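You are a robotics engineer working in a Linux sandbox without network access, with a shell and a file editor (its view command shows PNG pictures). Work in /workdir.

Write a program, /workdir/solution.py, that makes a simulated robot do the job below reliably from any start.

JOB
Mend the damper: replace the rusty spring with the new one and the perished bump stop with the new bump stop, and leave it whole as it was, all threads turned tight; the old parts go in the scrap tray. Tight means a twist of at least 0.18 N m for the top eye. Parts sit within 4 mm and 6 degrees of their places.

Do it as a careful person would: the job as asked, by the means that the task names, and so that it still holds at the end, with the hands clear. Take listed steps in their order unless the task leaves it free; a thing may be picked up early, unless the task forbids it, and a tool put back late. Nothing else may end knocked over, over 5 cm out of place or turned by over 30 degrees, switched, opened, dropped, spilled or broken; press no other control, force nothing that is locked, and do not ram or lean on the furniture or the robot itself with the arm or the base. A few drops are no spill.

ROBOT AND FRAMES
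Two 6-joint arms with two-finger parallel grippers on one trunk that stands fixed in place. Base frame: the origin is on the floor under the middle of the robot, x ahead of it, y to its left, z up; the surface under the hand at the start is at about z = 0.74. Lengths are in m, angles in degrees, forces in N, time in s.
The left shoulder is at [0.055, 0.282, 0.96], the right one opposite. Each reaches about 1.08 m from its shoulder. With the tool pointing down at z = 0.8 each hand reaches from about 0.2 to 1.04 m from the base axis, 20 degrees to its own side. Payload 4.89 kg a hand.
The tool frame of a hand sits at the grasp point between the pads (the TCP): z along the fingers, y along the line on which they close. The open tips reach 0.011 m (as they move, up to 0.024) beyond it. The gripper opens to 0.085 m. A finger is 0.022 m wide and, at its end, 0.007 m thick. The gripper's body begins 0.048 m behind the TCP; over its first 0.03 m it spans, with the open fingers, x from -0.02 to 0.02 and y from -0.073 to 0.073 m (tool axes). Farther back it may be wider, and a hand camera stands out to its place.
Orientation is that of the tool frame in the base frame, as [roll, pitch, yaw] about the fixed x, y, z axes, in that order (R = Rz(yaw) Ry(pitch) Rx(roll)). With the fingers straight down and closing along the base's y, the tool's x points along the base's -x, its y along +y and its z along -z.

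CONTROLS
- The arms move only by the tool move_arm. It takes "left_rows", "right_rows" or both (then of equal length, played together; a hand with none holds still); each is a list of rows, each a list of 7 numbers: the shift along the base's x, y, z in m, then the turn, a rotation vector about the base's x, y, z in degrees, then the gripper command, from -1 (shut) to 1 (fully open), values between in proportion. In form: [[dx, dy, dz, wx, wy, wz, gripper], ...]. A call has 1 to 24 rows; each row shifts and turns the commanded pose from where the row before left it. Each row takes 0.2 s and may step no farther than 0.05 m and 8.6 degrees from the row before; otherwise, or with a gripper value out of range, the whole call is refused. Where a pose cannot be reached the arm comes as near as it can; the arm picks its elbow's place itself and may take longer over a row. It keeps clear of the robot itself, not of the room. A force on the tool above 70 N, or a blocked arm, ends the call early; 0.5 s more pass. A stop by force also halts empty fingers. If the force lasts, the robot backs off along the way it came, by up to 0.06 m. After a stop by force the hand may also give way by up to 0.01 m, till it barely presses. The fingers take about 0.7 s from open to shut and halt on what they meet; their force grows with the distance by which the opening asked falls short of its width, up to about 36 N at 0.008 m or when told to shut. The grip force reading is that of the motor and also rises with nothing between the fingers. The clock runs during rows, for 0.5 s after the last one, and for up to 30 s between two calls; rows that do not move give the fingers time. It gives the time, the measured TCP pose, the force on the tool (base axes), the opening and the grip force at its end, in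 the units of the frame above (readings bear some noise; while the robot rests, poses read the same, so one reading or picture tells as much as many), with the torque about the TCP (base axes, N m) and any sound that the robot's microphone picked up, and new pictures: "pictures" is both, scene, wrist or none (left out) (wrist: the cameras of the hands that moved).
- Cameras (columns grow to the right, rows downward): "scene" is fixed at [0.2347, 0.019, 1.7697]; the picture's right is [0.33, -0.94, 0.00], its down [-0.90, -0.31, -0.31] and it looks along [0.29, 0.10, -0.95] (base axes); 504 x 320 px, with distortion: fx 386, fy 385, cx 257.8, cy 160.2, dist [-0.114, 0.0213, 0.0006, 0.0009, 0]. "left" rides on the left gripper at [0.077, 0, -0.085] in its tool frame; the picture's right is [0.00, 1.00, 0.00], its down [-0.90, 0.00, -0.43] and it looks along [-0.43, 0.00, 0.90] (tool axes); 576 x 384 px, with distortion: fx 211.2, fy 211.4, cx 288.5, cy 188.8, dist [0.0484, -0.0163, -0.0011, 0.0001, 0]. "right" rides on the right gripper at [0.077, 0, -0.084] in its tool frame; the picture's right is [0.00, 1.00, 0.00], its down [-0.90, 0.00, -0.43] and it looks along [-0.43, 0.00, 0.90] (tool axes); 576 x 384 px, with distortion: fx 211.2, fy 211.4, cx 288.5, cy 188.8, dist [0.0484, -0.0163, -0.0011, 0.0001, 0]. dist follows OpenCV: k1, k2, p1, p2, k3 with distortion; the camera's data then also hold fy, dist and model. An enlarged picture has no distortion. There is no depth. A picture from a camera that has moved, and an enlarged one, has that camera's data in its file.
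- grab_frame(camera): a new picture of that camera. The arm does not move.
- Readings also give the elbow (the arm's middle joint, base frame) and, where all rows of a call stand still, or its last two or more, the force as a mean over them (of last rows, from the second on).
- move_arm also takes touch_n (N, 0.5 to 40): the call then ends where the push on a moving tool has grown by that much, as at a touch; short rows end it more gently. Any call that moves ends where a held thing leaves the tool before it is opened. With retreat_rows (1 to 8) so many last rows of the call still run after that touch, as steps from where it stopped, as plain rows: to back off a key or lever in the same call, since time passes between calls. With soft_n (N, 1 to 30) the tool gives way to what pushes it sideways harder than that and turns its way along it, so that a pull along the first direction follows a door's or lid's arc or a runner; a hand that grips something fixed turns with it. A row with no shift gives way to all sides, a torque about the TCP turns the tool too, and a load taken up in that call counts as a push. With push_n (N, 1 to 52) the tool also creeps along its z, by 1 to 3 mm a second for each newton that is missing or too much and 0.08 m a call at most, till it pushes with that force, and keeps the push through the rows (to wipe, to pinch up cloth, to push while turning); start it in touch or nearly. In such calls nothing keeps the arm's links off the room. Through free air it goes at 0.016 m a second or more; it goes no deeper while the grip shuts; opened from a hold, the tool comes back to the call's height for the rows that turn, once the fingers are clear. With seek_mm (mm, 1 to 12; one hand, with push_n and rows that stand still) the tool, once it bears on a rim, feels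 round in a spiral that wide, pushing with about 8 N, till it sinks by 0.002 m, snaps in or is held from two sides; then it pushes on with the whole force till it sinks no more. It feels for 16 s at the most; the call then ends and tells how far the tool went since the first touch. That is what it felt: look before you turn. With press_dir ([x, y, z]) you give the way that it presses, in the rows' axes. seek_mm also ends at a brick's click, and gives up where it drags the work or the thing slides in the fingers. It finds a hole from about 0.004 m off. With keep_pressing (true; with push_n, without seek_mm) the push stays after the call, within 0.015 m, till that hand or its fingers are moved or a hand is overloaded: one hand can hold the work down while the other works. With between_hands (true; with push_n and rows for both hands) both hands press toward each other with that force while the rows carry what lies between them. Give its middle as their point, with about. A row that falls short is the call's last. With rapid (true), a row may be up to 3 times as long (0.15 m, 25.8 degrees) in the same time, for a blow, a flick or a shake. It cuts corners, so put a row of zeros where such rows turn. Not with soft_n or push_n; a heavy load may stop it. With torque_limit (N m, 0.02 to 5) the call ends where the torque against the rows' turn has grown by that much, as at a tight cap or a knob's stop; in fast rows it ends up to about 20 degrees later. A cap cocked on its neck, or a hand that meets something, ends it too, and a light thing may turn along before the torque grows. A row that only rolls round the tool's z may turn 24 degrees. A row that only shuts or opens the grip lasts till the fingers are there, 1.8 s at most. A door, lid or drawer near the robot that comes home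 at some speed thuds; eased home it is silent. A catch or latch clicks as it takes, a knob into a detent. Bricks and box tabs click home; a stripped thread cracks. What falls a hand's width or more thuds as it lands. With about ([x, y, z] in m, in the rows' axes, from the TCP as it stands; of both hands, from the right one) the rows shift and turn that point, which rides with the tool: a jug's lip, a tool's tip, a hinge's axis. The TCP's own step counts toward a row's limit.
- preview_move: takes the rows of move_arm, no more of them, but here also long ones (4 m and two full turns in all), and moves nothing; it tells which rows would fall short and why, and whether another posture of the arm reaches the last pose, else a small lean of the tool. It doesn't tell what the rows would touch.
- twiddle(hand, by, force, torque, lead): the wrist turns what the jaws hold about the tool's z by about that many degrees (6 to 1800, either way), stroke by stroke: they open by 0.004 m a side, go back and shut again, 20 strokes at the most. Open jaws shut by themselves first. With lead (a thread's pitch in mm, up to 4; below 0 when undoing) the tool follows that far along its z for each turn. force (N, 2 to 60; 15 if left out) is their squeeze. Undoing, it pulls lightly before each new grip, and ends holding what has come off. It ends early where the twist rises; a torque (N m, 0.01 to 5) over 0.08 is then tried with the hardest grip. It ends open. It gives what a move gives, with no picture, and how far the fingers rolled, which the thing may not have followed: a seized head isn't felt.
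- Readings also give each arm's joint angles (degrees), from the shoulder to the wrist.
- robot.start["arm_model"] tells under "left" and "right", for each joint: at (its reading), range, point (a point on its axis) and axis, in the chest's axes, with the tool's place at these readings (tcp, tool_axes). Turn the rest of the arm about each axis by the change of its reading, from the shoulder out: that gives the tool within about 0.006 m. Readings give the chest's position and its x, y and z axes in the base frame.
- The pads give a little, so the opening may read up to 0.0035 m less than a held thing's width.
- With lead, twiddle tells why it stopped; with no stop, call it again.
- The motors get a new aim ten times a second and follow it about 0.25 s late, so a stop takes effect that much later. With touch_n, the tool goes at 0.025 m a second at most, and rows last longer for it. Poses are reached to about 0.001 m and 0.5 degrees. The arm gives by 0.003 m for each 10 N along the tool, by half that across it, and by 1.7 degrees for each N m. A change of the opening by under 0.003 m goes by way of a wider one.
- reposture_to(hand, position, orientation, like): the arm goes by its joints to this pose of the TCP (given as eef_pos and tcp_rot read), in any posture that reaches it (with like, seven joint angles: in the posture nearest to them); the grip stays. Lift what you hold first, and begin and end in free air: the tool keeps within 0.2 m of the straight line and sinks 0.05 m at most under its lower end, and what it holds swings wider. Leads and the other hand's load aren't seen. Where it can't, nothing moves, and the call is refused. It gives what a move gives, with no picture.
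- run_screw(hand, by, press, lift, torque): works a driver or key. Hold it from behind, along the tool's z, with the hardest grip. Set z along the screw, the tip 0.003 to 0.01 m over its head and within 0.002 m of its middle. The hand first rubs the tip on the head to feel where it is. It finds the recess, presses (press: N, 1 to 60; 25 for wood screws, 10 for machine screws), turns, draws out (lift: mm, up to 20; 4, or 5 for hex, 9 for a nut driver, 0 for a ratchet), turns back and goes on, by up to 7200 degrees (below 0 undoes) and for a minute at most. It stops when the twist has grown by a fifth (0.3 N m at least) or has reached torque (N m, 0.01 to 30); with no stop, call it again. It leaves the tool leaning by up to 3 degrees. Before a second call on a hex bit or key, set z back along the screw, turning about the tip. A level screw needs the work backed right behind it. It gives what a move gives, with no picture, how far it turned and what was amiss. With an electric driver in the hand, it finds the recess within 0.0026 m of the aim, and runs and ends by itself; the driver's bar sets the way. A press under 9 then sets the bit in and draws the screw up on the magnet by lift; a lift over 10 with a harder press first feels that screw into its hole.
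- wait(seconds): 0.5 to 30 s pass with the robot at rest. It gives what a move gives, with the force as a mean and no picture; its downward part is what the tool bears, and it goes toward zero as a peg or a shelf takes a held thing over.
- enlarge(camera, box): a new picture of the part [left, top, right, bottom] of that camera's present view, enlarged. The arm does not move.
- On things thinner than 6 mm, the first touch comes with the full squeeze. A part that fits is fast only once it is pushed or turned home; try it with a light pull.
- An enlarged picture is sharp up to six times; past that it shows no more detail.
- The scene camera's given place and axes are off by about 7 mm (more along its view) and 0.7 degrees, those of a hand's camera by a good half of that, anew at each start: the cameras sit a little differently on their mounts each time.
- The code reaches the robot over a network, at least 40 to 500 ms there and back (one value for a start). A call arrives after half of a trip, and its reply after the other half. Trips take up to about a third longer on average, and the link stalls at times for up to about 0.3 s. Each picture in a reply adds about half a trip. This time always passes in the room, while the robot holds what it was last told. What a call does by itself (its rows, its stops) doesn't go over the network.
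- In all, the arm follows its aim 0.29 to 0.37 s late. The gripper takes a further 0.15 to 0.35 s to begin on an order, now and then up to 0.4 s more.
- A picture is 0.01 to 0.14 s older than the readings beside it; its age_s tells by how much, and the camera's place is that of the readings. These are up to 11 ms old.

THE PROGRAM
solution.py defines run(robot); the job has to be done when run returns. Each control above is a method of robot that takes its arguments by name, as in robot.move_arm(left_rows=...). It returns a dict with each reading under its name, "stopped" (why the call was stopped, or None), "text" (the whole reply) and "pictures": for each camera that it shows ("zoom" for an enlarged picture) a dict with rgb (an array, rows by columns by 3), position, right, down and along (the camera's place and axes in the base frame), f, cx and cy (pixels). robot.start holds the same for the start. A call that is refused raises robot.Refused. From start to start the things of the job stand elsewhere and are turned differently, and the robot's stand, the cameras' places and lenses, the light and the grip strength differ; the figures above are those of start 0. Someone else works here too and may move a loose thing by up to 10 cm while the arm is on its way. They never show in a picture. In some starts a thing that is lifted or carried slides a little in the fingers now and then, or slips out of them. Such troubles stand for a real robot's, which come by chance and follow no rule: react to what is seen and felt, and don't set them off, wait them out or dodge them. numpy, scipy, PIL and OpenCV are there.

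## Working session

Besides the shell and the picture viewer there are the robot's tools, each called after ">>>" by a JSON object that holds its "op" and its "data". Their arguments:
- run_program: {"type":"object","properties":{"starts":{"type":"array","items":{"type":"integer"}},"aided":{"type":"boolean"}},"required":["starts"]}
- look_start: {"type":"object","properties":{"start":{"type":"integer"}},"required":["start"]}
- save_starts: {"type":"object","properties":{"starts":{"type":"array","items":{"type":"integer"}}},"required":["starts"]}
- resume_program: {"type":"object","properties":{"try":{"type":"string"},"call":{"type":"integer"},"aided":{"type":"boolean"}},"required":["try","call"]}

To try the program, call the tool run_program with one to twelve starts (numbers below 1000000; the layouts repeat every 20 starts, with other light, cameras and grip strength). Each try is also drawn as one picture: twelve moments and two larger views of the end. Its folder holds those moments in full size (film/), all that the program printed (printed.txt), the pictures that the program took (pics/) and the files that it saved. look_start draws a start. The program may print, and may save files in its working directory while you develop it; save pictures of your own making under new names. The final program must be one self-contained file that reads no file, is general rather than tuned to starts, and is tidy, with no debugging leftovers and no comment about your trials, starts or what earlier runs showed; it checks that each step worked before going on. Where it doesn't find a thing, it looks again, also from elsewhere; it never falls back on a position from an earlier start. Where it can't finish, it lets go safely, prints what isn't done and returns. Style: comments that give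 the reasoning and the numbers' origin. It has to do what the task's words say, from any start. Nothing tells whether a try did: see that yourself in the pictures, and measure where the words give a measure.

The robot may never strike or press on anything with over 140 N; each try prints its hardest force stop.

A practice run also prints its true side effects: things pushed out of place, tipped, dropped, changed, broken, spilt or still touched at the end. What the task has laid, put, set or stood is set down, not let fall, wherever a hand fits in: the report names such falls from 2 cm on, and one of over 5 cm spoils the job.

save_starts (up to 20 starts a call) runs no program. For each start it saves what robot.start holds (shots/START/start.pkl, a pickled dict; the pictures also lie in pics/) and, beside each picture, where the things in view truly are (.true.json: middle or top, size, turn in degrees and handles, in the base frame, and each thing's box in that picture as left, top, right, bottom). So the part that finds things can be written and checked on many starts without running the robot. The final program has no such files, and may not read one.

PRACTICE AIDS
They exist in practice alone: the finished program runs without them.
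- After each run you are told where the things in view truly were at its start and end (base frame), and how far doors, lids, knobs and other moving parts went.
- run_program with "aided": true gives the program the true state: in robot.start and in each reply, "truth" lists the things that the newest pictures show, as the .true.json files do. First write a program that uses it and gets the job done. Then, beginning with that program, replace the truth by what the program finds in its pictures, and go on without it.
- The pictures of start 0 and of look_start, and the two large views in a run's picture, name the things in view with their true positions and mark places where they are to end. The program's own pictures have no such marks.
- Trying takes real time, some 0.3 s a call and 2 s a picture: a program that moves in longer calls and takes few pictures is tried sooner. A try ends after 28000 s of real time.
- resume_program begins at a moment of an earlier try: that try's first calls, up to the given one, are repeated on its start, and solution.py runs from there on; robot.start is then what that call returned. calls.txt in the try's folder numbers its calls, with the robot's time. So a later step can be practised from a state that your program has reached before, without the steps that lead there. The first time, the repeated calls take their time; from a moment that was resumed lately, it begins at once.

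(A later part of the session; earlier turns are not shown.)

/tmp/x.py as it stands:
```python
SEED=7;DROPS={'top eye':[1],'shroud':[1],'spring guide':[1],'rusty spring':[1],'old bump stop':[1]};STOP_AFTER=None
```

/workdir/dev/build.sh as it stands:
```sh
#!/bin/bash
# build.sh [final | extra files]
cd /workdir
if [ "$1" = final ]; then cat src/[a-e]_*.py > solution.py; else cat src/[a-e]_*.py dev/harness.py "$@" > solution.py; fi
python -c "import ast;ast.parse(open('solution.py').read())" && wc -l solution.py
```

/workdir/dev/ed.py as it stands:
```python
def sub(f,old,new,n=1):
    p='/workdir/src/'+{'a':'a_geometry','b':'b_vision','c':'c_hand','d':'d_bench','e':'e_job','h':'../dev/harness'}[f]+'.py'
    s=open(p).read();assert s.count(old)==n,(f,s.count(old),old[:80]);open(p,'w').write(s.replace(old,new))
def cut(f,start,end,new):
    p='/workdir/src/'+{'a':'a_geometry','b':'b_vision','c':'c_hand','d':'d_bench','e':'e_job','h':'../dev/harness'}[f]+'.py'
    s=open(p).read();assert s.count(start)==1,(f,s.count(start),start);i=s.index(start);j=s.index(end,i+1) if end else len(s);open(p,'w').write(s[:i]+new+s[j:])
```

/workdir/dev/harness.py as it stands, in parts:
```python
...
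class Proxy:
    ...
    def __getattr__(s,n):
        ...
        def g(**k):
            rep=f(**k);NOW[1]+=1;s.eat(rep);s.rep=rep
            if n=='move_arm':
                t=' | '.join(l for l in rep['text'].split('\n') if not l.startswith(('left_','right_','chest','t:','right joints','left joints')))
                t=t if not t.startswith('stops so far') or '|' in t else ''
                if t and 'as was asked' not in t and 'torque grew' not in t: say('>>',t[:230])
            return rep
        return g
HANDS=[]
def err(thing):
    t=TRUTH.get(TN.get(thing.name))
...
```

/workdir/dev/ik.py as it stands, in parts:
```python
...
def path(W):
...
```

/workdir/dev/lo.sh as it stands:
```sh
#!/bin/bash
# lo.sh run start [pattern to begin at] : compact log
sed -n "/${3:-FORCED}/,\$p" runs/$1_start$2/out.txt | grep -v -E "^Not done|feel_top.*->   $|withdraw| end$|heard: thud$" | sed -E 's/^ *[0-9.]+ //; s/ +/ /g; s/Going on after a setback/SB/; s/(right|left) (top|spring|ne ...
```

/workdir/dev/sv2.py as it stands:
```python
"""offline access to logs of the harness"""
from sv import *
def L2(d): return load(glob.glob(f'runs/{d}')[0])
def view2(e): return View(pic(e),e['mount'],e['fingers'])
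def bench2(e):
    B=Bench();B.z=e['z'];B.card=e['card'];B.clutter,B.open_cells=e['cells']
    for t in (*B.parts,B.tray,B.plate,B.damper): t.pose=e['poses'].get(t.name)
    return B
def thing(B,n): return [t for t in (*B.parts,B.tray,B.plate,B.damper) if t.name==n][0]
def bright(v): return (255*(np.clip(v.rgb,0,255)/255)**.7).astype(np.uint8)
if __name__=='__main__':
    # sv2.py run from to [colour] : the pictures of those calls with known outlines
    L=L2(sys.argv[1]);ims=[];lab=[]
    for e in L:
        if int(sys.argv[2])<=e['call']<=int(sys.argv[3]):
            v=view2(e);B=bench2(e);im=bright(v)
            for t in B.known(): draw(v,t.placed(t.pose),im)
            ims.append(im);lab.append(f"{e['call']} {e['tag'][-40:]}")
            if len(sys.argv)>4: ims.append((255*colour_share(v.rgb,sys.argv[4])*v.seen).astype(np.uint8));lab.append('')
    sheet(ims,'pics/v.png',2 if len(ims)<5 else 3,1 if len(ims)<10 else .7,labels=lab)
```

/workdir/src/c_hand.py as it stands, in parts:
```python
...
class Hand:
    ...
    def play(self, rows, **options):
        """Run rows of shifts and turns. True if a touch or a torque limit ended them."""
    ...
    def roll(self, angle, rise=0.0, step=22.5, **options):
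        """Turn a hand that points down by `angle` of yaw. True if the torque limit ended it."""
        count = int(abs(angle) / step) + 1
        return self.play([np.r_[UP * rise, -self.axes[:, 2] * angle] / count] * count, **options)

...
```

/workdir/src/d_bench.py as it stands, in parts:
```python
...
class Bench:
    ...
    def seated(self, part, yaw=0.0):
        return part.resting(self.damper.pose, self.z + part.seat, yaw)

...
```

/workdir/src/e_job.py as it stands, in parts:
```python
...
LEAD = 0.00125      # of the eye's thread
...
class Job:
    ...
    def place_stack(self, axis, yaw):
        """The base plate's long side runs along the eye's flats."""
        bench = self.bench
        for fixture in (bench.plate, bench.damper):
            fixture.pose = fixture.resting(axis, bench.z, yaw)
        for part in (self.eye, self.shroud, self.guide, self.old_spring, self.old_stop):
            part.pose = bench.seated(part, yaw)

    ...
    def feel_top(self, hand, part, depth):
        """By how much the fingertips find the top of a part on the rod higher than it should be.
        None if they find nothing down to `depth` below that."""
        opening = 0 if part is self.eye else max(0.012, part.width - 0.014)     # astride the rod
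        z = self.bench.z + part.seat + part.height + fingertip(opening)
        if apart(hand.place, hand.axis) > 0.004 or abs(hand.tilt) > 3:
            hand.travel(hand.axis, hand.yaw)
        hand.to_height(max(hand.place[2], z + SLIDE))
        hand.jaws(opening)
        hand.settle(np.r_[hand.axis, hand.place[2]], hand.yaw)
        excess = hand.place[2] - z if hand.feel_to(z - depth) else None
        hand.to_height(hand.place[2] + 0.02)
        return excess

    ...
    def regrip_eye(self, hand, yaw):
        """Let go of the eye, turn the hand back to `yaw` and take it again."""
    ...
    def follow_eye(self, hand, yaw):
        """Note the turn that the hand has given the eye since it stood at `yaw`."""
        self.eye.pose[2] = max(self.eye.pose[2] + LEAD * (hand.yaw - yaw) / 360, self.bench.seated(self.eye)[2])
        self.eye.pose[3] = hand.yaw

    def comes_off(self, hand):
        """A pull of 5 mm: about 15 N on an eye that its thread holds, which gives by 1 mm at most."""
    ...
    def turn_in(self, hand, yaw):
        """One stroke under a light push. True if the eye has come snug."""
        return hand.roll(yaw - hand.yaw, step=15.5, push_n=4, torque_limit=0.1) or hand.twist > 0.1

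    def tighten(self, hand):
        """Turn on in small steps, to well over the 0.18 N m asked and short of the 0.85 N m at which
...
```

>>> {"op": "run_program", "data": {"starts": [120,121,122,123,124,125,126,127,128,129,130,131], "aided": true}}

```text
start 120: the program ran to its end; ended at 888 s after 490 calls; force stops 0; side effects: none; picture: runs/032_start120/film.png
truly, at the start (base frame, m): new bump stop middle [0.585, -0.142, 0.75], turned -4.0 degrees; new spring middle [0.49, 0.062, 0.799], turned 68.0 degrees; blue shroud middle [0.555, 0.085, 0.893], turned -90.0 degrees; top eye middle [0.555, 0.085, 0.952], turned -90.0 degrees; rusty spring middle [0.555, 0.085, 0.861], turned -90.0 degrees; scrap top [0.546, 0.274, 0.744], turned -52.0 degrees; spark plug middle [0.635, 0.555, 0.794], turned -90.0 degrees; reed valve middle [0.635, 0.485, 0.771], turned -90.0 degrees; plug cap middle [0.555, 0.45, 0.764], turned -90.0 degrees; hollow dowel middle [0.555, 0.515, 0.748], turned -90.0 degrees; head nut middle [0.49, 0.44, 0.749], turned -90.0 degrees; head nut middle [0.49, 0.49, 0.749], turned -90.0 degrees; hollow dowel middle [0.555, 0.575, 0.748], turned -90.0 degrees; head nut middle [0.49, 0.54, 0.749], turned -90.0 degrees; head nut middle [0.49, 0.59, 0.749], turned -90.0 degrees; scrap tray middle [0.546, 0.274, 0.755], turned -52.0 degrees
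truly, at the end (base frame, m): new spring middle [0.554, 0.086, 0.861], turned 171.0 degrees; blue shroud middle [0.554, 0.085, 0.893], turned -179.0 degrees; top eye middle [0.555, 0.085, 0.952], turned 89.0 degrees; rusty spring middle [0.524, 0.264, 0.761], turned 128.0 degrees; perished bump stop middle [0.6, 0.318, 0.754], turned -7.0 degrees; scrap top [0.546, 0.274, 0.744], turned -52.0 degrees; wheel hub middle [0.525, -0.445, 0.768], turned -90.0 degrees; head nut middle [0.49, 0.44, 0.749], turned -90.0 degrees; head nut middle [0.49, 0.49, 0.749], turned -90.0 degrees; head nut middle [0.49, 0.54, 0.749], turned -90.0 degrees; plug cap middle [0.555, 0.45, 0.764], turned -90.0 degrees; rubber bush middle [0.475, -0.315, 0.751], turned -90.0 degrees; head nut middle [0.49, 0.59, 0.749], turned -90.0 degrees; sprocket middle [0.525, -0.61, 0.761], turned -70.0 degrees; hollow dowel middle [0.555, 0.515, 0.748], turned -90.0 degrees; rubber bush middle [0.533, -0.315, 0.751], turned -90.0 degrees
The damper is mended and the old parts are in the tray.

start 121: the program ran to its end; ended at 916 s after 472 calls; force stops 0; side effects: none; picture: runs/032_start121/film.png
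truly, at the start (base frame, m): new bump stop middle [0.45, -0.007, 0.75], turned -125.0 degrees; new spring middle [0.658, -0.013, 0.799], turned -31.0 degrees; blue shroud middle [0.555, -0.065, 0.893], turned -90.0 degrees; top eye middle [0.555, -0.065, 0.952], turned -90.0 degrees; rusty spring middle [0.555, -0.065, 0.861], turned -90.0 degrees; scrap top [0.524, 0.112, 0.744], turned -87.0 degrees
truly, at the end (base frame, m): new bump stop middle [0.555, -0.064, 0.885], turned -96.0 degrees; new spring middle [0.555, -0.065, 0.861], turned 103.0 degrees; spring guide middle [0.555, -0.065, 0.92], turned -178.0 degrees; blue shroud middle [0.556, -0.065, 0.893], turned -179.0 degrees; top eye middle [0.555, -0.065, 0.952], turned 90.0 degrees; rusty spring middle [0.499, 0.116, 0.761], turned 93.0 degrees; perished bump stop middle [0.594, 0.116, 0.754], turned -42.0 degrees; scrap top [0.524, 0.112, 0.744], turned -87.0 degrees; rubber bush middle [0.475, -0.465, 0.751], turned -90.0 degrees; rubber bush middle [0.475, -0.405, 0.751], turned -90.0 degrees; head nut middle [0.49, 0.44, 0.749], turned -90.0 degrees; head nut middle [0.49, 0.39, 0.749], turned -90.0 degrees; rubber bush middle [0.533, -0.465, 0.751], turned -90.0 degrees; rubber bush middle [0.533, -0.405, 0.751], turned -90.0 degrees; head nut middle [0.49, 0.34, 0.749], turned -90.0 degrees; wheel hub middle [0.525, -0.595, 0.768], turned -90.0 degrees
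The damper is mended and the old parts are in the tray.

start 122: the program ran to its end; ended at 956 s after 479 calls; force stops 0; side effects: none; picture: runs/032_start122/film.png
truly, at the start (base frame, m): new bump stop middle [0.473, -0.26, 0.75], turned -21.0 degrees; new spring middle [0.495, -0.149, 0.799], turned 111.0 degrees; blue shroud middle [0.605, -0.065, 0.893], turned -90.0 degrees; top eye middle [0.605, -0.065, 0.952], turned -90.0 degrees; rusty spring middle [0.605, -0.065, 0.861], turned -90.0 degrees; scrap top [0.547, 0.072, 0.744], turned -75.0 degrees; rubber bush middle [0.525, -0.405, 0.751], turned -90.0 degrees; rubber bush middle [0.583, -0.405, 0.751], turned -90.0 degrees; scrap tray middle [0.547, 0.072, 0.755], turned -75.0 degrees; wheel bearing middle [0.645, -0.4, 0.745], turned -90.0 degrees; rubber bush middle [0.525, -0.465, 0.751], turned -90.0 degrees; rubber bush middle [0.583, -0.465, 0.751], turned -90.0 degrees; spacer tube middle [0.645, -0.465, 0.757], turned -90.0 degrees
truly, at the end (base frame, m): new spring middle [0.605, -0.064, 0.861], turned -116.0 degrees; blue shroud middle [0.606, -0.064, 0.893], turned -179.0 degrees; top eye middle [0.605, -0.065, 0.952], turned 80.0 degrees; rusty spring middle [0.523, 0.072, 0.761], turned 106.0 degrees; perished bump stop middle [0.615, 0.093, 0.754], turned -29.0 degrees; scrap top [0.547, 0.072, 0.744], turned -75.0 degrees; rubber bush middle [0.525, -0.465, 0.751], turned -90.0 degrees; rubber bush middle [0.525, -0.405, 0.751], turned -90.0 degrees; head nut middle [0.54, 0.44, 0.749], turned -90.0 degrees; head nut middle [0.54, 0.39, 0.749], turned -90.0 degrees; head nut middle [0.54, 0.34, 0.749], turned -90.0 degrees; rubber bush middle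 [0.583, -0.465, 0.751], turned -90.0 degrees; rubber bush middle [0.583, -0.405, 0.751], turned -90.0 degrees; wheel hub middle [0.575, -0.595, 0.768], turned -90.0 degrees; head nut middle [0.54, 0.29, 0.749], turned -90.0 degrees; hollow dowel middle [0.605, 0.425, 0.748], turned -90.0 degrees
The damper is mended and the old parts are in the tray.

start 123: the program ran to its end; ended at 1180 s after 515 calls; force stops 0; side effects: none; picture: runs/032_start123/film.png
truly, at the start (base frame, m): new bump stop middle [0.72, -0.17, 0.75], turned 72.0 degrees; new spring middle [0.657, -0.217, 0.799], turned 131.0 degrees; blue shroud middle [0.605, -0.115, 0.893], turned -90.0 degrees; top eye middle [0.605, -0.115, 0.952], turned -90.0 degrees; rusty spring middle [0.605, -0.115, 0.861], turned -90.0 degrees; scrap top [0.593, 0.078, 0.744], turned -66.0 degrees; scrap tray middle [0.593, 0.078, 0.755], turned -66.0 degrees; head nut middle [0.54, 0.24, 0.749], turned -90.0 degrees; plug cap middle [0.605, 0.25, 0.764], turned -90.0 degrees
truly, at the end (base frame, m): new bump stop middle [0.604, -0.115, 0.885], turned -136.0 degrees; new spring middle [0.605, -0.116, 0.861], turned -109.0 degrees; blue shroud middle [0.604, -0.115, 0.893], turned 177.0 degrees; top eye middle [0.605, -0.115, 0.952], turned 90.0 degrees; rusty spring middle [0.569, 0.072, 0.761], turned 114.0 degrees; perished bump stop middle [0.658, 0.108, 0.754], turned -21.0 degrees; scrap top [0.593, 0.078, 0.744], turned -66.0 degrees; rubber bush middle [0.525, -0.455, 0.751], turned -90.0 degrees; rubber bush middle [0.525, -0.515, 0.751], turned -90.0 degrees; head nut middle [0.54, 0.39, 0.749], turned -90.0 degrees; head nut middle [0.54, 0.34, 0.749], turned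 -90.0 degrees; rubber bush middle [0.583, -0.455, 0.751], turned -90.0 degrees; rubber bush middle [0.583, -0.515, 0.751], turned -90.0 degrees; head nut middle [0.54, 0.29, 0.749], turned -90.0 degrees; hollow dowel middle [0.605, 0.375, 0.748], turned -90.0 degrees; wheel hub middle [0.575, -0.645, 0.768], turned -90.0 degrees
The damper is mended and the old parts are in the tray.

start 124: the program ran to its end; ended at 1008 s after 480 calls; force stops 0; side effects: none; picture: runs/032_start124/film.png
truly, at the start (base frame, m): new bump stop middle [0.48, -0.027, 0.75], turned -72.0 degrees; new spring middle [0.585, -0.181, 0.799], turned 180.0 degrees; blue shroud middle [0.555, 0.035, 0.893], turned -90.0 degrees; top eye middle [0.555, 0.035, 0.952], turned -90.0 degrees; rusty spring middle [0.555, 0.035, 0.861], turned -90.0 degrees; scrap top [0.526, 0.168, 0.744], turned -61.0 degrees
truly, at the end (base frame, m): new spring middle [0.555, 0.034, 0.861], turned -47.0 degrees; blue shroud middle [0.555, 0.034, 0.893], turned 180.0 degrees; top eye middle [0.555, 0.035, 0.952], turned 92.0 degrees; rusty spring middle [0.503, 0.161, 0.761], turned 120.0 degrees; perished bump stop middle [0.586, 0.204, 0.754], turned -15.0 degrees; scrap top [0.526, 0.168, 0.744], turned -61.0 degrees; head nut middle [0.49, 0.44, 0.749], turned -90.0 degrees; head nut middle [0.49, 0.49, 0.749], turned -90.0 degrees; wheel hub middle [0.525, -0.495, 0.768], turned -90.0 degrees; rubber bush middle [0.475, -0.365, 0.751], turned -90.0 degrees; head nut middle [0.49, 0.39, 0.749], turned -90.0 degrees; head nut middle [0.49, 0.54, 0.749], turned -90.0 degrees; plug cap middle [0.555, 0.4, 0.764], turned -90.0 degrees; rubber bush middle [0.475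, -0.305, 0.751], turned -90.0 degrees; rubber bush middle [0.533, -0.365, 0.751], turned -90.0 degrees; hollow dowel middle [0.555, 0.465, 0.748], turned -90.0 degrees
The damper is mended and the old parts are in the tray.

start 125: the program ran to its end; ended at 1194 s after 651 calls; force stops 0; side effects: none; picture: runs/032_start125/film.png
truly, at the start (base frame, m): new bump stop middle [0.747, 0.038, 0.75], turned 26.0 degrees; new spring middle [0.64, -0.193, 0.799], turned -42.0 degrees; blue shroud middle [0.655, -0.015, 0.893], turned -90.0 degrees; top eye middle [0.655, -0.015, 0.952], turned -90.0 degrees; rusty spring middle [0.655, -0.015, 0.861], turned -90.0 degrees; scrap top [0.592, 0.156, 0.744], turned -100.0 degrees
truly, at the end (base frame, m): new bump stop middle [0.655, -0.015, 0.885], turned 158.0 degrees; new spring middle [0.655, -0.015, 0.861], turned 90.0 degrees; spring guide middle [0.655, -0.015, 0.92], turned -177.0 degrees; blue shroud middle [0.655, -0.015, 0.893], turned 80.0 degrees; top eye middle [0.655, -0.015, 0.952], turned -89.0 degrees; rusty spring middle [0.567, 0.155, 0.761], turned 81.0 degrees; perished bump stop middle [0.661, 0.146, 0.754], turned -145.0 degrees; scrap top [0.592, 0.156, 0.744], turned -100.0 degrees; rubber bush middle [0.575, -0.415, 0.751], turned -90.0 degrees; head nut middle [0.59, 0.44, 0.749], turned -90.0 degrees; head nut middle [0.59, 0.49, 0.749], turned -90.0 degrees; rubber bush middle [0.575, -0.355, 0.751], turned -90.0 degrees; head nut middle [0.59, 0.39, 0.749], turned -90.0 degrees; head nut middle [0.59, 0.34, 0.749], turned -90.0 degrees; wheel hub middle [0.625, -0.545, 0.768], turned -90.0 degrees; rubber bush middle [0.633, -0.415, 0.751], turned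 -90.0 degrees
the new bump stop slipped out of the fingers.
the shroud is no longer where it was.
The damper is mended and the old parts are in the tray.

start 126: the program ran to its end; ended at 1059 s after 510 calls; force stops 0; side effects: none; picture: runs/032_start126/film.png
truly, at the start (base frame, m): new bump stop middle [0.701, 0.041, 0.75], turned 10.0 degrees; new spring middle [0.687, -0.239, 0.799], turned -157.0 degrees; blue shroud middle [0.605, -0.015, 0.893], turned -90.0 degrees; top eye middle [0.605, -0.015, 0.952], turned -90.0 degrees; rusty spring middle [0.605, -0.015, 0.861], turned -90.0 degrees; scrap top [0.533, 0.132, 0.744], turned -68.0 degrees; rubber bush middle [0.525, -0.355, 0.751], turned -90.0 degrees; rubber bush middle [0.583, -0.355, 0.751], turned -90.0 degrees
truly, at the end (base frame, m): new bump stop middle [0.605, -0.015, 0.885], turned 122.0 degrees; new spring middle [0.605, -0.014, 0.861], turned -20.0 degrees; spring guide middle [0.605, -0.015, 0.92], turned 180.0 degrees; blue shroud middle [0.605, -0.016, 0.893], turned 179.0 degrees; top eye middle [0.605, -0.015, 0.952], turned 80.0 degrees; rusty spring middle [0.512, 0.126, 0.761], turned 113.0 degrees; perished bump stop middle [0.599, 0.159, 0.754], turned -22.0 degrees; scrap top [0.533, 0.132, 0.744], turned -68.0 degrees; rubber bush middle [0.525, -0.415, 0.751], turned -90.0 degrees; head nut middle [0.54, 0.44, 0.749], turned -90.0 degrees; head nut middle [0.54, 0.49, 0.749], turned -90.0 degrees; head nut middle [0.54, 0.39, 0.749], turned -90.0 degrees; rubber bush middle [0.525, -0.355, 0.751], turned -90.0 degrees; wheel hub middle [0.575, -0.545, 0.768], turned -90.0 degrees; head nut middle [0.54, 0.34, 0.749], turned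 -90.0 degrees; rubber bush middle [0.583, -0.415, 0.751], turned -90.0 degrees
the new bump stop is no longer where it was.
The damper is mended and the old parts are in the tray.

start 127: the program ran to its end; ended at 986 s after 558 calls; force stops 0; side effects: none; picture: runs/032_start127/film.png
truly, at the start (base frame, m): new bump stop middle [0.768, -0.043, 0.75], turned 10.0 degrees; new spring middle [0.589, -0.116, 0.799], turned -21.0 degrees; blue shroud middle [0.655, -0.015, 0.893], turned -90.0 degrees; top eye middle [0.655, -0.015, 0.952], turned -90.0 degrees; rusty spring middle [0.655, -0.015, 0.861], turned -90.0 degrees; scrap top [0.61, 0.143, 0.744], turned -86.0 degrees; scrap tray middle [0.61, 0.143, 0.755], turned -86.0 degrees
truly, at the end (base frame, m): new bump stop middle [0.655, -0.015, 0.885], turned 85.0 degrees; new spring middle [0.655, -0.015, 0.861], turned 114.0 degrees; spring guide middle [0.655, -0.015, 0.92], turned -177.0 degrees; blue shroud middle [0.656, -0.015, 0.893], turned -179.0 degrees; top eye middle [0.655, -0.015, 0.952], turned 91.0 degrees; rusty spring middle [0.585, 0.147, 0.761], turned 94.0 degrees; perished bump stop middle [0.681, 0.148, 0.754], turned -41.0 degrees; scrap top [0.61, 0.143, 0.744], turned -86.0 degrees; head nut middle [0.59, 0.44, 0.749], turned -90.0 degrees; head nut middle [0.59, 0.49, 0.749], turned -90.0 degrees; rubber bush middle [0.575, -0.355, 0.751], turned -90.0 degrees; head nut middle [0.59, 0.39, 0.749], turned -90.0 degrees; wheel hub middle [0.625, -0.545, 0.768], turned -90.0 degrees; head nut middle [0.59, 0.34, 0.749], turned -90.0 degrees; rubber bush middle [0.633, -0.415, 0.751], turned -90.0 degrees; hollow dowel middle [0.655, 0.475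, 0.748], turned -90.0 degrees
the top eye slipped out of the fingers.
The damper is mended and the old parts are in the tray.

start 128: the program ran to its end; ended at 844 s after 463 calls; force stops 0; side effects: none; picture: runs/032_start128/film.png
truly, at the start (base frame, m): new bump stop middle [0.612, -0.147, 0.75], turned -156.0 degrees; new spring middle [0.712, -0.162, 0.799], turned -157.0 degrees; blue shroud middle [0.605, -0.015, 0.893], turned -90.0 degrees; top eye middle [0.605, -0.015, 0.952], turned -90.0 degrees; rusty spring middle [0.605, -0.015, 0.861], turned -90.0 degrees; scrap top [0.525, 0.174, 0.744], turned -85.0 degrees; rubber bush middle [0.525, -0.355, 0.751], turned -90.0 degrees; rubber bush middle [0.583, -0.355, 0.751], turned -90.0 degrees
truly, at the end (base frame, m): new bump stop middle [0.605, -0.015, 0.885], turned -112.0 degrees; new spring middle [0.605, -0.015, 0.861], turned -19.0 degrees; spring guide middle [0.605, -0.016, 0.92], turned -177.0 degrees; blue shroud middle [0.604, -0.016, 0.893], turned -179.0 degrees; top eye middle [0.605, -0.015, 0.952], turned -90.0 degrees; rusty spring middle [0.502, 0.176, 0.761], turned 96.0 degrees; perished bump stop middle [0.596, 0.18, 0.754], turned -40.0 degrees; scrap top [0.525, 0.174, 0.744], turned -85.0 degrees; rubber bush middle [0.525, -0.415, 0.751], turned -90.0 degrees; head nut middle [0.54, 0.44, 0.749], turned -90.0 degrees; head nut middle [0.54, 0.49, 0.749], turned -90.0 degrees; head nut middle [0.54, 0.39, 0.749], turned -90.0 degrees; rubber bush middle [0.525, -0.355, 0.751], turned -90.0 degrees; wheel hub middle [0.575, -0.545, 0.768], turned -90.0 degrees; head nut middle [0.54, 0.34, 0.749], turned -90.0 degrees; rubber bush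 middle [0.583, -0.415, 0.751], turned -90.0 degrees
The damper is mended and the old parts are in the tray.

start 129: the program ran to its end; ended at 912 s after 491 calls; force stops 0; side effects: none; picture: runs/032_start129/film.png
truly, at the start (base frame, m): new bump stop middle [0.46, 0.003, 0.75], turned 163.0 degrees; new spring middle [0.403, -0.022, 0.799], turned 20.0 degrees; blue shroud middle [0.555, 0.035, 0.893], turned -90.0 degrees; top eye middle [0.555, 0.035, 0.952], turned -90.0 degrees; rusty spring middle [0.555, 0.035, 0.861], turned -90.0 degrees; scrap top [0.532, 0.179, 0.744], turned -107.0 degrees; plug cap middle [0.555, 0.4, 0.764], turned -90.0 degrees
truly, at the end (base frame, m): new bump stop middle [0.555, 0.036, 0.885], turned -139.0 degrees; new spring middle [0.556, 0.035, 0.861], turned 155.0 degrees; spring guide middle [0.555, 0.036, 0.92], turned -179.0 degrees; blue shroud middle [0.556, 0.036, 0.893], turned 180.0 degrees; top eye middle [0.555, 0.035, 0.952], turned 89.0 degrees; rusty spring middle [0.51, 0.192, 0.761], turned 74.0 degrees; perished bump stop middle [0.599, 0.16, 0.754], turned -152.0 degrees; scrap top [0.532, 0.179, 0.744], turned -107.0 degrees; head nut middle [0.49, 0.44, 0.749], turned -90.0 degrees; head nut middle [0.49, 0.49, 0.749], turned -90.0 degrees; wheel hub middle [0.525, -0.495, 0.768], turned -90.0 degrees; rubber bush middle [0.475, -0.365, 0.751], turned -90.0 degrees; head nut middle [0.49, 0.39, 0.749], turned -90.0 degrees; head nut middle [0.49, 0.54, 0.749], turned -90.0 degrees; plug cap middle [0.555, 0.4, 0.764], turned -90.0 degrees; rubber bush middle [0.475, -0.305, 0.751], turned -90.0 degrees
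The damper is mended and the old parts are in the tray.

start 130: the program ran to its end; ended at 1004 s after 490 calls; force stops 0; side effects: none; picture: runs/032_start130/film.png
truly, at the start (base frame, m): new bump stop middle [0.541, -0.071, 0.75], turned -85.0 degrees; new spring middle [0.646, -0.207, 0.799], turned -30.0 degrees; blue shroud middle [0.655, -0.115, 0.893], turned -90.0 degrees; top eye middle [0.655, -0.115, 0.952], turned -90.0 degrees; rusty spring middle [0.655, -0.115, 0.861], turned -90.0 degrees; scrap top [0.66, 0.082, 0.744], turned -83.0 degrees
truly, at the end (base frame, m): new spring middle [0.655, -0.114, 0.861], turned 105.0 degrees; blue shroud middle [0.655, -0.115, 0.893], turned 178.0 degrees; top eye middle [0.655, -0.115, 0.952], turned 91.0 degrees; rusty spring middle [0.634, 0.084, 0.761], turned 97.0 degrees; perished bump stop middle [0.729, 0.089, 0.754], turned -38.0 degrees; scrap top [0.66, 0.082, 0.744], turned -83.0 degrees; rubber bush middle [0.575, -0.455, 0.751], turned -90.0 degrees; rubber bush middle [0.575, -0.515, 0.751], turned -90.0 degrees; head nut middle [0.59, 0.39, 0.749], turned -90.0 degrees; head nut middle [0.59, 0.34, 0.749], turned -90.0 degrees; rubber bush middle [0.633, -0.455, 0.751], turned -90.0 degrees; rubber bush middle [0.633, -0.515, 0.751], turned -90.0 degrees; head nut middle [0.59, 0.29, 0.749], turned -90.0 degrees; hollow dowel middle [0.655, 0.375, 0.748], turned -90.0 degrees; wheel hub middle [0.625, -0.645, 0.768], turned -90.0 degrees; head nut middle [0.59, 0.24, 0.749], turned -90.0 degrees
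The damper is mended and the old parts are in the tray.

start 131: the program ran to its end; ended at 1480 s after 692 calls; force stops 0; side effects: none; picture: runs/032_start131/film.png
truly, at the start (base frame, m): new bump stop middle [0.466, -0.17, 0.75], turned -140.0 degrees; new spring middle [0.525, -0.181, 0.799], turned 179.0 degrees; blue shroud middle [0.605, -0.115, 0.893], turned -90.0 degrees; top eye middle [0.605, -0.115, 0.952], turned -90.0 degrees; rusty spring middle [0.605, -0.115, 0.861], turned -90.0 degrees; scrap top [0.52, 0.057, 0.744], turned -84.0 degrees; rubber bush middle [0.525, -0.455, 0.751], turned -90.0 degrees; rubber bush middle [0.583, -0.455, 0.751], turned -90.0 degrees
truly, at the end (base frame, m): new bump stop middle [0.605, -0.115, 0.885], turned -54.0 degrees; new spring middle [0.606, -0.115, 0.861], turned -46.0 degrees; spring guide middle [0.606, -0.115, 0.92], turned -157.0 degrees; blue shroud middle [0.605, -0.114, 0.893], turned -163.0 degrees; top eye middle [0.605, -0.115, 0.952], turned -91.0 degrees; rusty spring middle [0.498, 0.059, 0.761], turned 97.0 degrees; perished bump stop middle [0.591, 0.066, 0.754], turned -39.0 degrees; scrap top [0.52, 0.057, 0.744], turned -84.0 degrees; rubber bush middle [0.525, -0.455, 0.751], turned -90.0 degrees; rubber bush middle [0.525, -0.515, 0.751], turned -90.0 degrees; head nut middle [0.54, 0.39, 0.749], turned -90.0 degrees; head nut middle [0.54, 0.34, 0.749], turned -90.0 degrees; rubber bush middle [0.583, -0.455, 0.751], turned -90.0 degrees; rubber bush middle [0.583, -0.515, 0.751], turned -90.0 degrees; head nut middle [0.54, 0.29, 0.749], turned -90.0 degrees; hollow dowel middle [0.605, 0.375, 0.748], turned -90.0 degrees
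the new bump stop slipped out of the fingers.
the fingers closed to 7 mm on the new bump stop.
the fingers closed to 7 mm on the new bump stop.
the fingers closed to 7 mm on the new bump stop.
The damper is mended and the old parts are in the tray.
```

```bash
cd /workdir; for s in 120 121 122 123 124 125 126 127 128 129 130 131; do echo $s $(grep -E "thread_on right top eye|turn_in|tighten" runs/032_start$s/out.txt | sed -E 's/^ *[0-9.]+ #[0-9]+ +//; s/thread_on right top eye//; s/right//g' | tr '\n' '|'); done; dev/lo.sh 032 131 "move right new bump stop" | head -70
```

```text
120 112.9465 0 -> 0.0045 xy [ 0.2 -1. ] |turn_in -67.0535 -> True yaw -65.1 T -0.08 z 0.962 |tighten -> True yaw -91.6 T 0.5 |
121 113.8244 0 -> 0.0051 xy [ 0.1 -1.1] |turn_in -66.1756 -> True yaw -66.1 T 0.13 z 0.962 |tighten -> True yaw -90.5 T 0.48 |
122 113.2784 0 -> 0.0050 xy [-0.8 0.7] |turn_in -66.7216 -> True yaw 98.5 T -0.1 z 0.9619 |tighten -> True yaw 79.7 T 0.37 |
123 113.9888 0 -> 0.0054 xy [-0.5 1.8] |turn_in -66.0112 -> True yaw -64.4 T -0.09 z 0.962 |tighten -> True yaw -90.7 T 0.4 |
124 113.9140 0 -> 0.0048 xy [ 0. -0.5] |turn_in -66.0860 -> True yaw -64.5 T -0.09 z 0.9615 |tighten -> True yaw -88.6 T 0.4 |
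125 113.3433 0 -> 0.0061 xy [-0.4 -0.9] |turn_in -66.6567 -> True yaw -65.4 T -0.08 z 0.9612 |tighten -> True yaw -89.4 T 0.38 |
126 113.4913 0 -> 0.0045 xy [-0.5 0.6] |turn_in -66.5087 -> True yaw 97.9 T -0.11 z 0.962 |tighten -> True yaw 79.3 T 0.34 |
127 113.5572 0 -> 0.0044 xy [ 0.1 -0.3] |turn_in -66.4428 -> True yaw -65.6 T -0.13 z 0.961 |tighten -> True yaw -89.4 T 0.47 |
128 113.6908 0 -> 0.0049 xy [-0.7 -0.2] |turn_in -66.3092 -> True yaw -64.6 T -0.11 z 0.9612 |tighten -> True yaw -91.1 T 0.47 |
129 112.9838 0 -> 0.0049 xy [-0.7 -0.5] |turn_in -67.0162 -> True yaw -64.9 T -0.08 z 0.9614 |tighten -> True yaw -91.4 T 0.38 |
130 113.0624 0 -> 0.0053 xy [-1. 0.8] |turn_in -66.9376 -> True yaw -65.5 T -0.11 z 0.961 |tighten -> True yaw -89.5 T 0.31 |
131 112.6640 0 -> 0.0053 xy [-1.1 -0.4] |turn_in -67.3360 -> True yaw -65.1 T -0.11 z 0.9612 |tighten -> True yaw -91.5 T 0.34 |
#258 > move right new bump stop
#263 search right new bump stop -> True err [ 1.2 -0.2 -0.2] rest [0. 0.] tilt 0 q 0.94@0 0.82@90 0.81@90 
#264 choose right new bump stop -> G([ 462. -167.2 768. ] y-30 t30 o44 d30 p0) 
#281 take right new bump stop -> w 0.0202 
#282 choose right new bump stop -> G([ 411.2 -265.3 768. ] y90 t30 o40 d0 p1) 
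#284 >> heard: thud | stopped in row 8 (right hand): the held thing left the tool
SB: the new bump stop slipped out of the fingers.
#292 feel_top right new bump stop 0.0070 -> 0.0405 
#292 recover right new bump stop -> False 
SB: the fingers closed to 7 mm on the new bump stop.
#308 feel_top right new bump stop 0.0070 -> 0.0109 
#308 recover right new bump stop -> False 
SB: the fingers closed to 7 mm on the new bump stop.
#325 feel_top right new bump stop 0.0070 -> 0.0400 
#325 recover right new bump stop -> False 
SB: the fingers closed to 7 mm on the new bump stop.
#340 candidates new bump stop -> [] true [0.438, -0.555, 0.75] 
#344 candidates new bump stop -> [] true [0.438, -0.555, 0.75] 
#348 candidates new bump stop -> [] true [0.438, -0.555, 0.75] 
#352 candidates new bump stop -> [] true [0.438, -0.555, 0.75] 
#356 candidates new bump stop -> [] true [0.438, -0.555, 0.75] 
#360 candidates new bump stop -> [[439, -556, 0, 180, 0]] true [0.438, -0.555, 0.75] 
#364 search right new bump stop -> True err [ 0.7 -0.3 -0.2] rest [180. 0.] tilt 180 q 0.93@180 0.84@0 0.82@90 
#364 recover right new bump stop -> False 
#368 search right new bump stop -> True err [ 0.8 -0.3 -0.2] rest [180. 0.] tilt 180 q 0.93@180 0.82@0 0.81@90 
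#369 choose right new bump stop -> G([ 433. -556.8 768. ] y15 t30 o44 d-60 p0) 
#383 take right new bump stop -> w 0.0208 
#384 choose right new bump stop -> G([ 398.3 -246.4 756.7] y135 t-60 o40 d0 p1) 
#398 search right new bump stop -> True err [ 1.4 -0.8 0.7] rest [90. 0.] tilt 90 q 0.94@90 0.83@90 0.83@0 
#402 search right new bump stop -> True err [ 1.5 -0.5 0.7] rest [90. 0.] tilt 90 q 0.95@90 0.84@0 0.83@90 
#403 choose right new bump stop -> G([ 418.5 -263.7 768. ] y135 t30 o44 d-60 p0) 
#419 take right new bump stop -> w 0.0206 
#420 choose right new bump stop -> G([ 391.2 -125.6 759.8] y150 t-60 o40 d0 p1) 
#437 search right new bump stop -> True err [ 1.1 0. -0.2] rest [0. 0.] tilt 0 q 0.94@0 0.85@180 0.82@90 
#441 search right new bump stop -> True err [ 0.9 -0. -0.2] rest [0. 0.] tilt 0 q 0.94@0 0.83@180 0.81@90 
#442 choose right new bump stop -> G([ 408.9 -132. 765.8] y45 t0 o44 d0 p1) 
#454 take right new bump stop -> w 0.0215 
#460 >> the right tool went since the first touch: [-0.0014, -0.0008, -0.0609] | stopped in row 3 (right hand): it sank and bears again, or is held fr
#461 thread_on right new bump stop 90 -> -0.0009 xy [-0.7 -0. ] 
#468 feel_top right new bump stop 0.0070 -> 0.0004 
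#468 > move right new spring
#472 search right new spring -> True err [ 0.3 0.4 -0.2] rest [0. 0.] tilt 0 q 0.95@0 0.35@90 0.35@90 
#473 choose right new spring -> G([ 525.3 -180.6 837.8] y-45 t0 o57 d0 p1) 
#489 take right new spring -> w 0.035 
#496 thread_on right new spring 90 -> 0.0004 xy [0.1 0.1] 
#502 feel_top right new spring 0.0070 -> 0.0002 
#502 > move right spring guide
#506 search right spring guide -> True err [ 1. -0. 0.3] rest [0. 0.] tilt 0 q 0.95@0 0.76@53 0.76@53 
#507 choose right spring guide -> G([ 531. -330. 770.8] y-45 t0 o58 d0 p1) 
#525 take right spring guide -> w 0.0348 
#532 >> the right tool went since the first touch: [-0.0014, -0.0007, 0] | stopped in row 3 (right hand): it sank and bears again, or is held from two
#533 thread_on right spring guide 90 -> 0.0004 xy [-1.8 -0.1] 
#540 feel_top right spring guide 0.0070 -> 0.0002 
#540 > move right shroud
#544 search right shroud -> True err [ 0.8 0.6 -0.4] rest [0. 0.] tilt 0 q 0.89@0 0.38@90 0.38@90 
#545 choose right shroud -> G([ 656.8 -345.4 795.8] y-45 t0 o66 d0 p1) 
#560 take right shroud -> w 0.0434 
#567 >> the right tool went since the first touch: [-0.0016, -0.0004, 0.0006] | stopped in row 3 (right hand): it sank and bears again, or is held fro
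#569 >> the right tool went since the first touch: [-0.0003, 0.001, 0.0001]
#571 >> the right tool went since the first touch: [0, 0.0003, -0.0001]
#572 thread_on right shroud 90 -> 0.0419 xy [-2.2 1.9] 
#580 feel_top right shroud 0.0070 -> 0.0003 
#580 > move right top eye
#584 search right top eye -> True err [ 1.5 -0.1 -0.2] rest [0. 0.] tilt 0 yaw 0.4 q 0.84@0 0.75@0 0.54@94 
#585 choose right top eye -> G([ 606.5 -254.1 769.8] y-90 t0 o45 d0 p1) 
#602 take right top eye -> w 0.0175 
#608 thread_on right top eye 112.6640 0 -> 0.0053 xy [-1.1 -0.4] 
#657 turn_in right -67.3360 -> True yaw -65.1 T -0.11 z 0.9612 
#668 tighten right -> True yaw -91.5 T 0.34 
#676 feel_top right top eye 0.0070 -> 0.0001 
```

```bash
cd /workdir; ls runs/032_start122; for s in 121 122 126 124; do n=$(grep -E "thread_on right top eye" runs/032_start$s/out.txt | sed -E 's/.*#([0-9]+).*/\1/'); echo == $s $n; grep -E "thread_on right top eye" -A3 runs/032_start$s/out.txt | cut -c1-200; sed -n "$((n-1)),$((n+6))p" runs/032_start$s/calls.txt | cut -c1-260; done
```

```text
calls.txt
film
film.png
log.pkl
out.txt
pics
printed.txt
solution.py
== 121 395
 767.2 #395   thread_on right top eye 113.8244 0 -> 0.0051 xy [ 0.1 -1.1] 
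 857.3 #438   turn_in right -66.1756 -> True yaw -66.1 T 0.13 z 0.962 
 868.5 #448   tighten right -> True yaw -90.5 T 0.48 
 880.3 #456   feel_top right top eye 0.0070 -> -0.0002  
394 764.5 s move_arm
395 767.2 s move_arm
396 770.5 s move_arm
397 771.5 s move_arm
398 772.6 s move_arm
399 774.8 s move_arm
400 777.4 s move_arm
401 778.7 s move_arm
== 122 394
 792.1 #394   thread_on right top eye 113.2784 0 -> 0.0050 xy [-0.8  0.7] 
 900.7 #449   turn_in right -66.7216 -> True yaw 98.5 T -0.1 z 0.9619 
 909.8 #457   tighten right -> True yaw 79.7 T 0.37 
 920.0 #463   feel_top right top eye 0.0070 -> -0.0003  
393 789.4 s move_arm
394 792.1 s move_arm
395 795.5 s move_arm
396 796.6 s move_arm
397 797.8 s move_arm
398 799.7 s move_arm
399 802.5 s move_arm
400 804.0 s move_arm
== 126 426
 889.0 #426   thread_on right top eye 113.4913 0 -> 0.0045 xy [-0.5  0.6] 
 999.5 #478   turn_in right -66.5087 -> True yaw 97.9 T -0.11 z 0.962 
1009.4 #486   tighten right -> True yaw 79.3 T 0.34 
1021.9 #494   feel_top right top eye 0.0070 -> 0.0002  
425 886.4 s move_arm
426 889.0 s move_arm
427 892.5 s move_arm
428 893.7 s move_arm
429 894.9 s move_arm
430 896.9 s move_arm
431 899.8 s move_arm
432 901.2 s move_arm
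== 124 403
 846.2 #403   thread_on right top eye 113.9140 0 -> 0.0048 xy [ 0.  -0.5] 
 943.2 #446   turn_in right -66.0860 -> True yaw -64.5 T -0.09 z 0.9615 
 956.5 #456   tighten right -> True yaw -88.6 T 0.4 
 970.4 #464   feel_top right top eye 0.0070 -> -0.0002  
402 843.3 s move_arm
403 846.2 s move_arm
404 849.6 s move_arm
405 850.9 s move_arm
406 852.1 s move_arm
407 854.2 s move_arm
408 857.2 s move_arm
409 858.6 s move_arm
```

```bash
cd /workdir; sed -n "556,575p" runs/032_start131/calls.txt | cut -c1-220; sed -n '/#560/,/#580/p' runs/032_start131/out.txt | cut -c1-260
```

```text
556 1169.2 s move_arm
557 1170.4 s move_arm
558 1170.8 s enlarge
559 1173.5 s move_arm
560 1176.4 s move_arm
561 1182.2 s move_arm
562 1184.4 s move_arm
563 1185.7 s move_arm
564 1187.0 s move_arm
565 1188.2 s move_arm
566 1192.2 s move_arm
567 1199.7 s move_arm
568 1201.0 s move_arm
569 1218.7 s move_arm
570 1220.0 s move_arm
571 1237.6 s move_arm
572 1238.9 s move_arm
573 1241.2 s move_arm
574 1242.5 s move_arm
575 1244.4 s move_arm
1176.4 #560   take right shroud ->  w 0.0434 
1199.7 #567    >> the right tool went since the first touch: [-0.0016, -0.0004, 0.0006] | stopped in row 3 (right hand): it sank and bears again, or is held from two sides; the commanded pose is now the measured one
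1218.7 #569    >> the right tool went since the first touch: [-0.0003, 0.001, 0.0001]
1237.6 #571    >> the right tool went since the first touch: [0.0, 0.0003, -0.0001]
1238.9 #572   thread_on right shroud 90 -> 0.0419 xy [-2.2  1.9] 
1252.5 #580   feel_top right shroud 0.0070 -> 0.0003  
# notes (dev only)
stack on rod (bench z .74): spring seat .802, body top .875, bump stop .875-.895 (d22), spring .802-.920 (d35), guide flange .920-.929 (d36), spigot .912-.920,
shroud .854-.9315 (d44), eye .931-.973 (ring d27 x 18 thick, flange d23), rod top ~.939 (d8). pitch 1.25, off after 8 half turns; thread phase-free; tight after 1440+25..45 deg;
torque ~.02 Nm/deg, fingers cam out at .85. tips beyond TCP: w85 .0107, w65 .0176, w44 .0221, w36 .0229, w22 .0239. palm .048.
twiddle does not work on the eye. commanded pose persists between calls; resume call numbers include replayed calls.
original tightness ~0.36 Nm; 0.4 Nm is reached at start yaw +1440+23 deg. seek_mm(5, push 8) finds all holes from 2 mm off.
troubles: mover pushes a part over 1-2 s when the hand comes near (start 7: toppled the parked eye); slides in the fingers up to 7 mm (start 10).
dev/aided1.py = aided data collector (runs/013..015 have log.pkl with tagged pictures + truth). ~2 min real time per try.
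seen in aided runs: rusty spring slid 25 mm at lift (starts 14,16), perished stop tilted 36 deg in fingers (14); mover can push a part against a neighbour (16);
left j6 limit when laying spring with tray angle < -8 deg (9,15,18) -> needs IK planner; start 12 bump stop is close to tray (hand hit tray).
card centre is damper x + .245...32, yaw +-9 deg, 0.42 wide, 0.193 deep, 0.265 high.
## context 2
plan: right hand does everything; generic silhouette fit; rusty spring gripped at tilt -65, laid at +25; lying parts: pick +30, set down -60.
```

```bash
cd /workdir; cat dev/t_refit.py; cat > /tmp/p.py <<'E'
import sys;sys.path.insert(0,'dev')
from ed import *
sub('h','''            if n=='move_arm':
''','''            if n=='move_arm':
                sd='right' if 'right_rows' in k else 'left';R=np.array(k[sd+'_rows']);o={a:b for a,b in k.items() if 'rows' not in a}
                print(f"#{NOW[1]} {sd[0]} n{len(R)} d{R[:,:3].sum(0)*1e3} w{R[:,3:6].sum(0)} g{(R[-1,6]+1)*42.5:.0f} {o or ''} -> p{np.array(rep[sd+'_eef_pos'])*1e3} r{rep[sd+'_tcp_rot']} F{rep[sd+'_force']} T{rep[sd+'_torque']} w{rep[sd+'_grip_width']*1e3:.1f} {(rep['stopped'] or '')[:50]}",file=MOVES)
''')
sub('h','''HANDS=[]
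''','''HANDS=[];MOVES=open('moves.txt','w',buffering=1) if 'sv' not in sys.modules else None
''')
sub('e','''max(0.012, part.width - 0.014)     # astride the rod''','''max(0.016, part.width - 0.014)     # astride the 8 mm rod''')
E
python /tmp/p.py
```

```text
import sys;sys.path.insert(0,'dev')
from sv2 import *
TN={'top eye':'top eye','shroud':'blue shroud','spring guide':'spring guide','rusty spring':'rusty spring','old bump stop':'perished bump stop','new spring':'new spring','new bump stop':'new bump stop'}
def fit(ev,pose,pull):
    th=ev.thing;shows=th.keyed or pose[4]%180
    steps=np.diag([.004,.004,0,12,0,0])[[0,1,3] if shows else [0,1]];areas=ev.areas(pose);mix=np.zeros(len(steps))
    for size in (1,.3):
        sx=mix+size*np.vstack([np.zeros(len(steps)),np.eye(len(steps))])
        mix=minimize(lambda m:pull*m@m-ev.score(pose+m@steps,areas),sx[0],method='Nelder-Mead',options=dict(initial_simplex=sx,xatol=.02,fatol=1e-3)).x
    return pose+mix@steps
done=set()
for d in sys.argv[1:]:
    for e in L2(d):
        if e['tag']!='move/take' or e['p'][2]>.95: continue
        B=bench2(e);v=view2(e)
        th=min(B.loose(),key=lambda t:apart(t.pose,e['p'])+(t is B.tray))
        t=[t for t in e['truth'] if t['name']==TN[th.name]]
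        key=(d,tuple(np.round(th.pose[:2]/.02)),e['pic'].get('dist') is None)
        if not t or key in done: continue
        done.add(key);c=np.array(t[0]['centre']);ev=B.evidence(th,[v]);tilt=np.degrees(np.arccos(-e['axes'][2,2]))
        s=f"{d[4:]:8s}{e['call']:4d} {th.name[-8:]:8s} rest {th.pose[4]:3.0f} tilt {tilt:3.0f} {'zoom' if key[2] else 'grip'} e0 {apart(th.pose,c)*1e3:4.1f} q0 {ev.quality(th.pose):.2f} |"
        for pull in (0,.004,.01,.025):
            p=fit(ev,th.pose,pull);s+=f" {apart(p,c)*1e3:4.1f} ({ev.quality(p):.2f})"
        print(s)
```

```bash
cd /workdir; cat > dev/x_eye.py <<'E'

def _run(robot):
    job=Job(robot);h=job.right;h.opening=0;h.axis=h.place[:2].copy()
    B=job.bench;job.place_stack(h.axis,90);eye=job.eye;start=113.3
    if VAR==1: h.play([np.zeros(6)]*4,push_n=4)
    if VAR==2: h.roll(10,step=5,push_n=4)
    job.turn_in(h,start-180);print('off',job.comes_off(h))
    eye.pose=B.seated(eye,h.yaw)+[0,0,3.5*LEAD,0,0,0];job.eye_yaw=90
    snug=False
    for _ in range(12):
        if snug and job.tighten(h): break
        if h.yaw<start-170: job.regrip_eye(h,h.yaw+180)
        yaw=h.yaw;snug=job.turn_in(h,start-180);job.follow_eye(h,yaw)
    print('Yaw',h.yaw,h.twist)
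E
echo "VAR=0" > /tmp/x.py; dev/build.sh /tmp/x.py dev/x_eye.py
```

```text
1641 solution.py
```

>>> {"op": "resume_program", "data": {"try": "032_start122", "call": 394}}

```text
start 122: the program ran to its end; ended at 908 s after 61 calls; force stops 0; side effects: dp eye is still touched; picture: runs/033_start122/film.png
truly, at the start (base frame, m): new bump stop middle [0.473, -0.26, 0.75], turned -21.0 degrees; new spring middle [0.495, -0.149, 0.799], turned 111.0 degrees; blue shroud middle [0.605, -0.065, 0.893], turned -90.0 degrees; top eye middle [0.605, -0.065, 0.952], turned -90.0 degrees; rusty spring middle [0.605, -0.065, 0.861], turned -90.0 degrees; scrap top [0.547, 0.072, 0.744], turned -75.0 degrees; rubber bush middle [0.525, -0.405, 0.751], turned -90.0 degrees; rubber bush middle [0.583, -0.405, 0.751], turned -90.0 degrees; scrap tray middle [0.547, 0.072, 0.755], turned -75.0 degrees; wheel bearing middle [0.645, -0.4, 0.745], turned -90.0 degrees; rubber bush middle [0.525, -0.465, 0.751], turned -90.0 degrees; rubber bush middle [0.583, -0.465, 0.751], turned -90.0 degrees; spacer tube middle [0.645, -0.465, 0.757], turned -90.0 degrees
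truly, at the end (base frame, m): new bump stop middle [0.605, -0.064, 0.885], turned 23.0 degrees; new spring middle [0.605, -0.064, 0.861], turned -116.0 degrees; blue shroud middle [0.606, -0.064, 0.893], turned -179.0 degrees; top eye middle [0.605, -0.065, 0.952], turned 78.0 degrees; rusty spring middle [0.523, 0.072, 0.761], turned 106.0 degrees; perished bump stop middle [0.615, 0.093, 0.754], turned -29.0 degrees; scrap top [0.547, 0.072, 0.744], turned -75.0 degrees; scrap tray middle [0.547, 0.072, 0.755], turned -75.0 degrees; damper leaflet middle [0.875, -0.143, 0.873], turned -98.0 degrees; head nut middle [0.54, 0.44, 0.749], turned -90.0 degrees; head nut middle [0.54, 0.39, 0.749], turned -90.0 degrees; head nut middle [0.54, 0.34, 0.749], turned -90.0 degrees; head nut middle [0.54, 0.29, 0.749], turned -90.0 degrees; hollow dowel middle [0.605, 0.425, 0.748], turned -90.0 degrees; hollow dowel middle [0.605, 0.365, 0.748], turned -90.0 degrees; plug cap middle [0.605, 0.3, 0.764], turned -90.0 degrees
off False
Yaw 77.19999999999999 0.42
```

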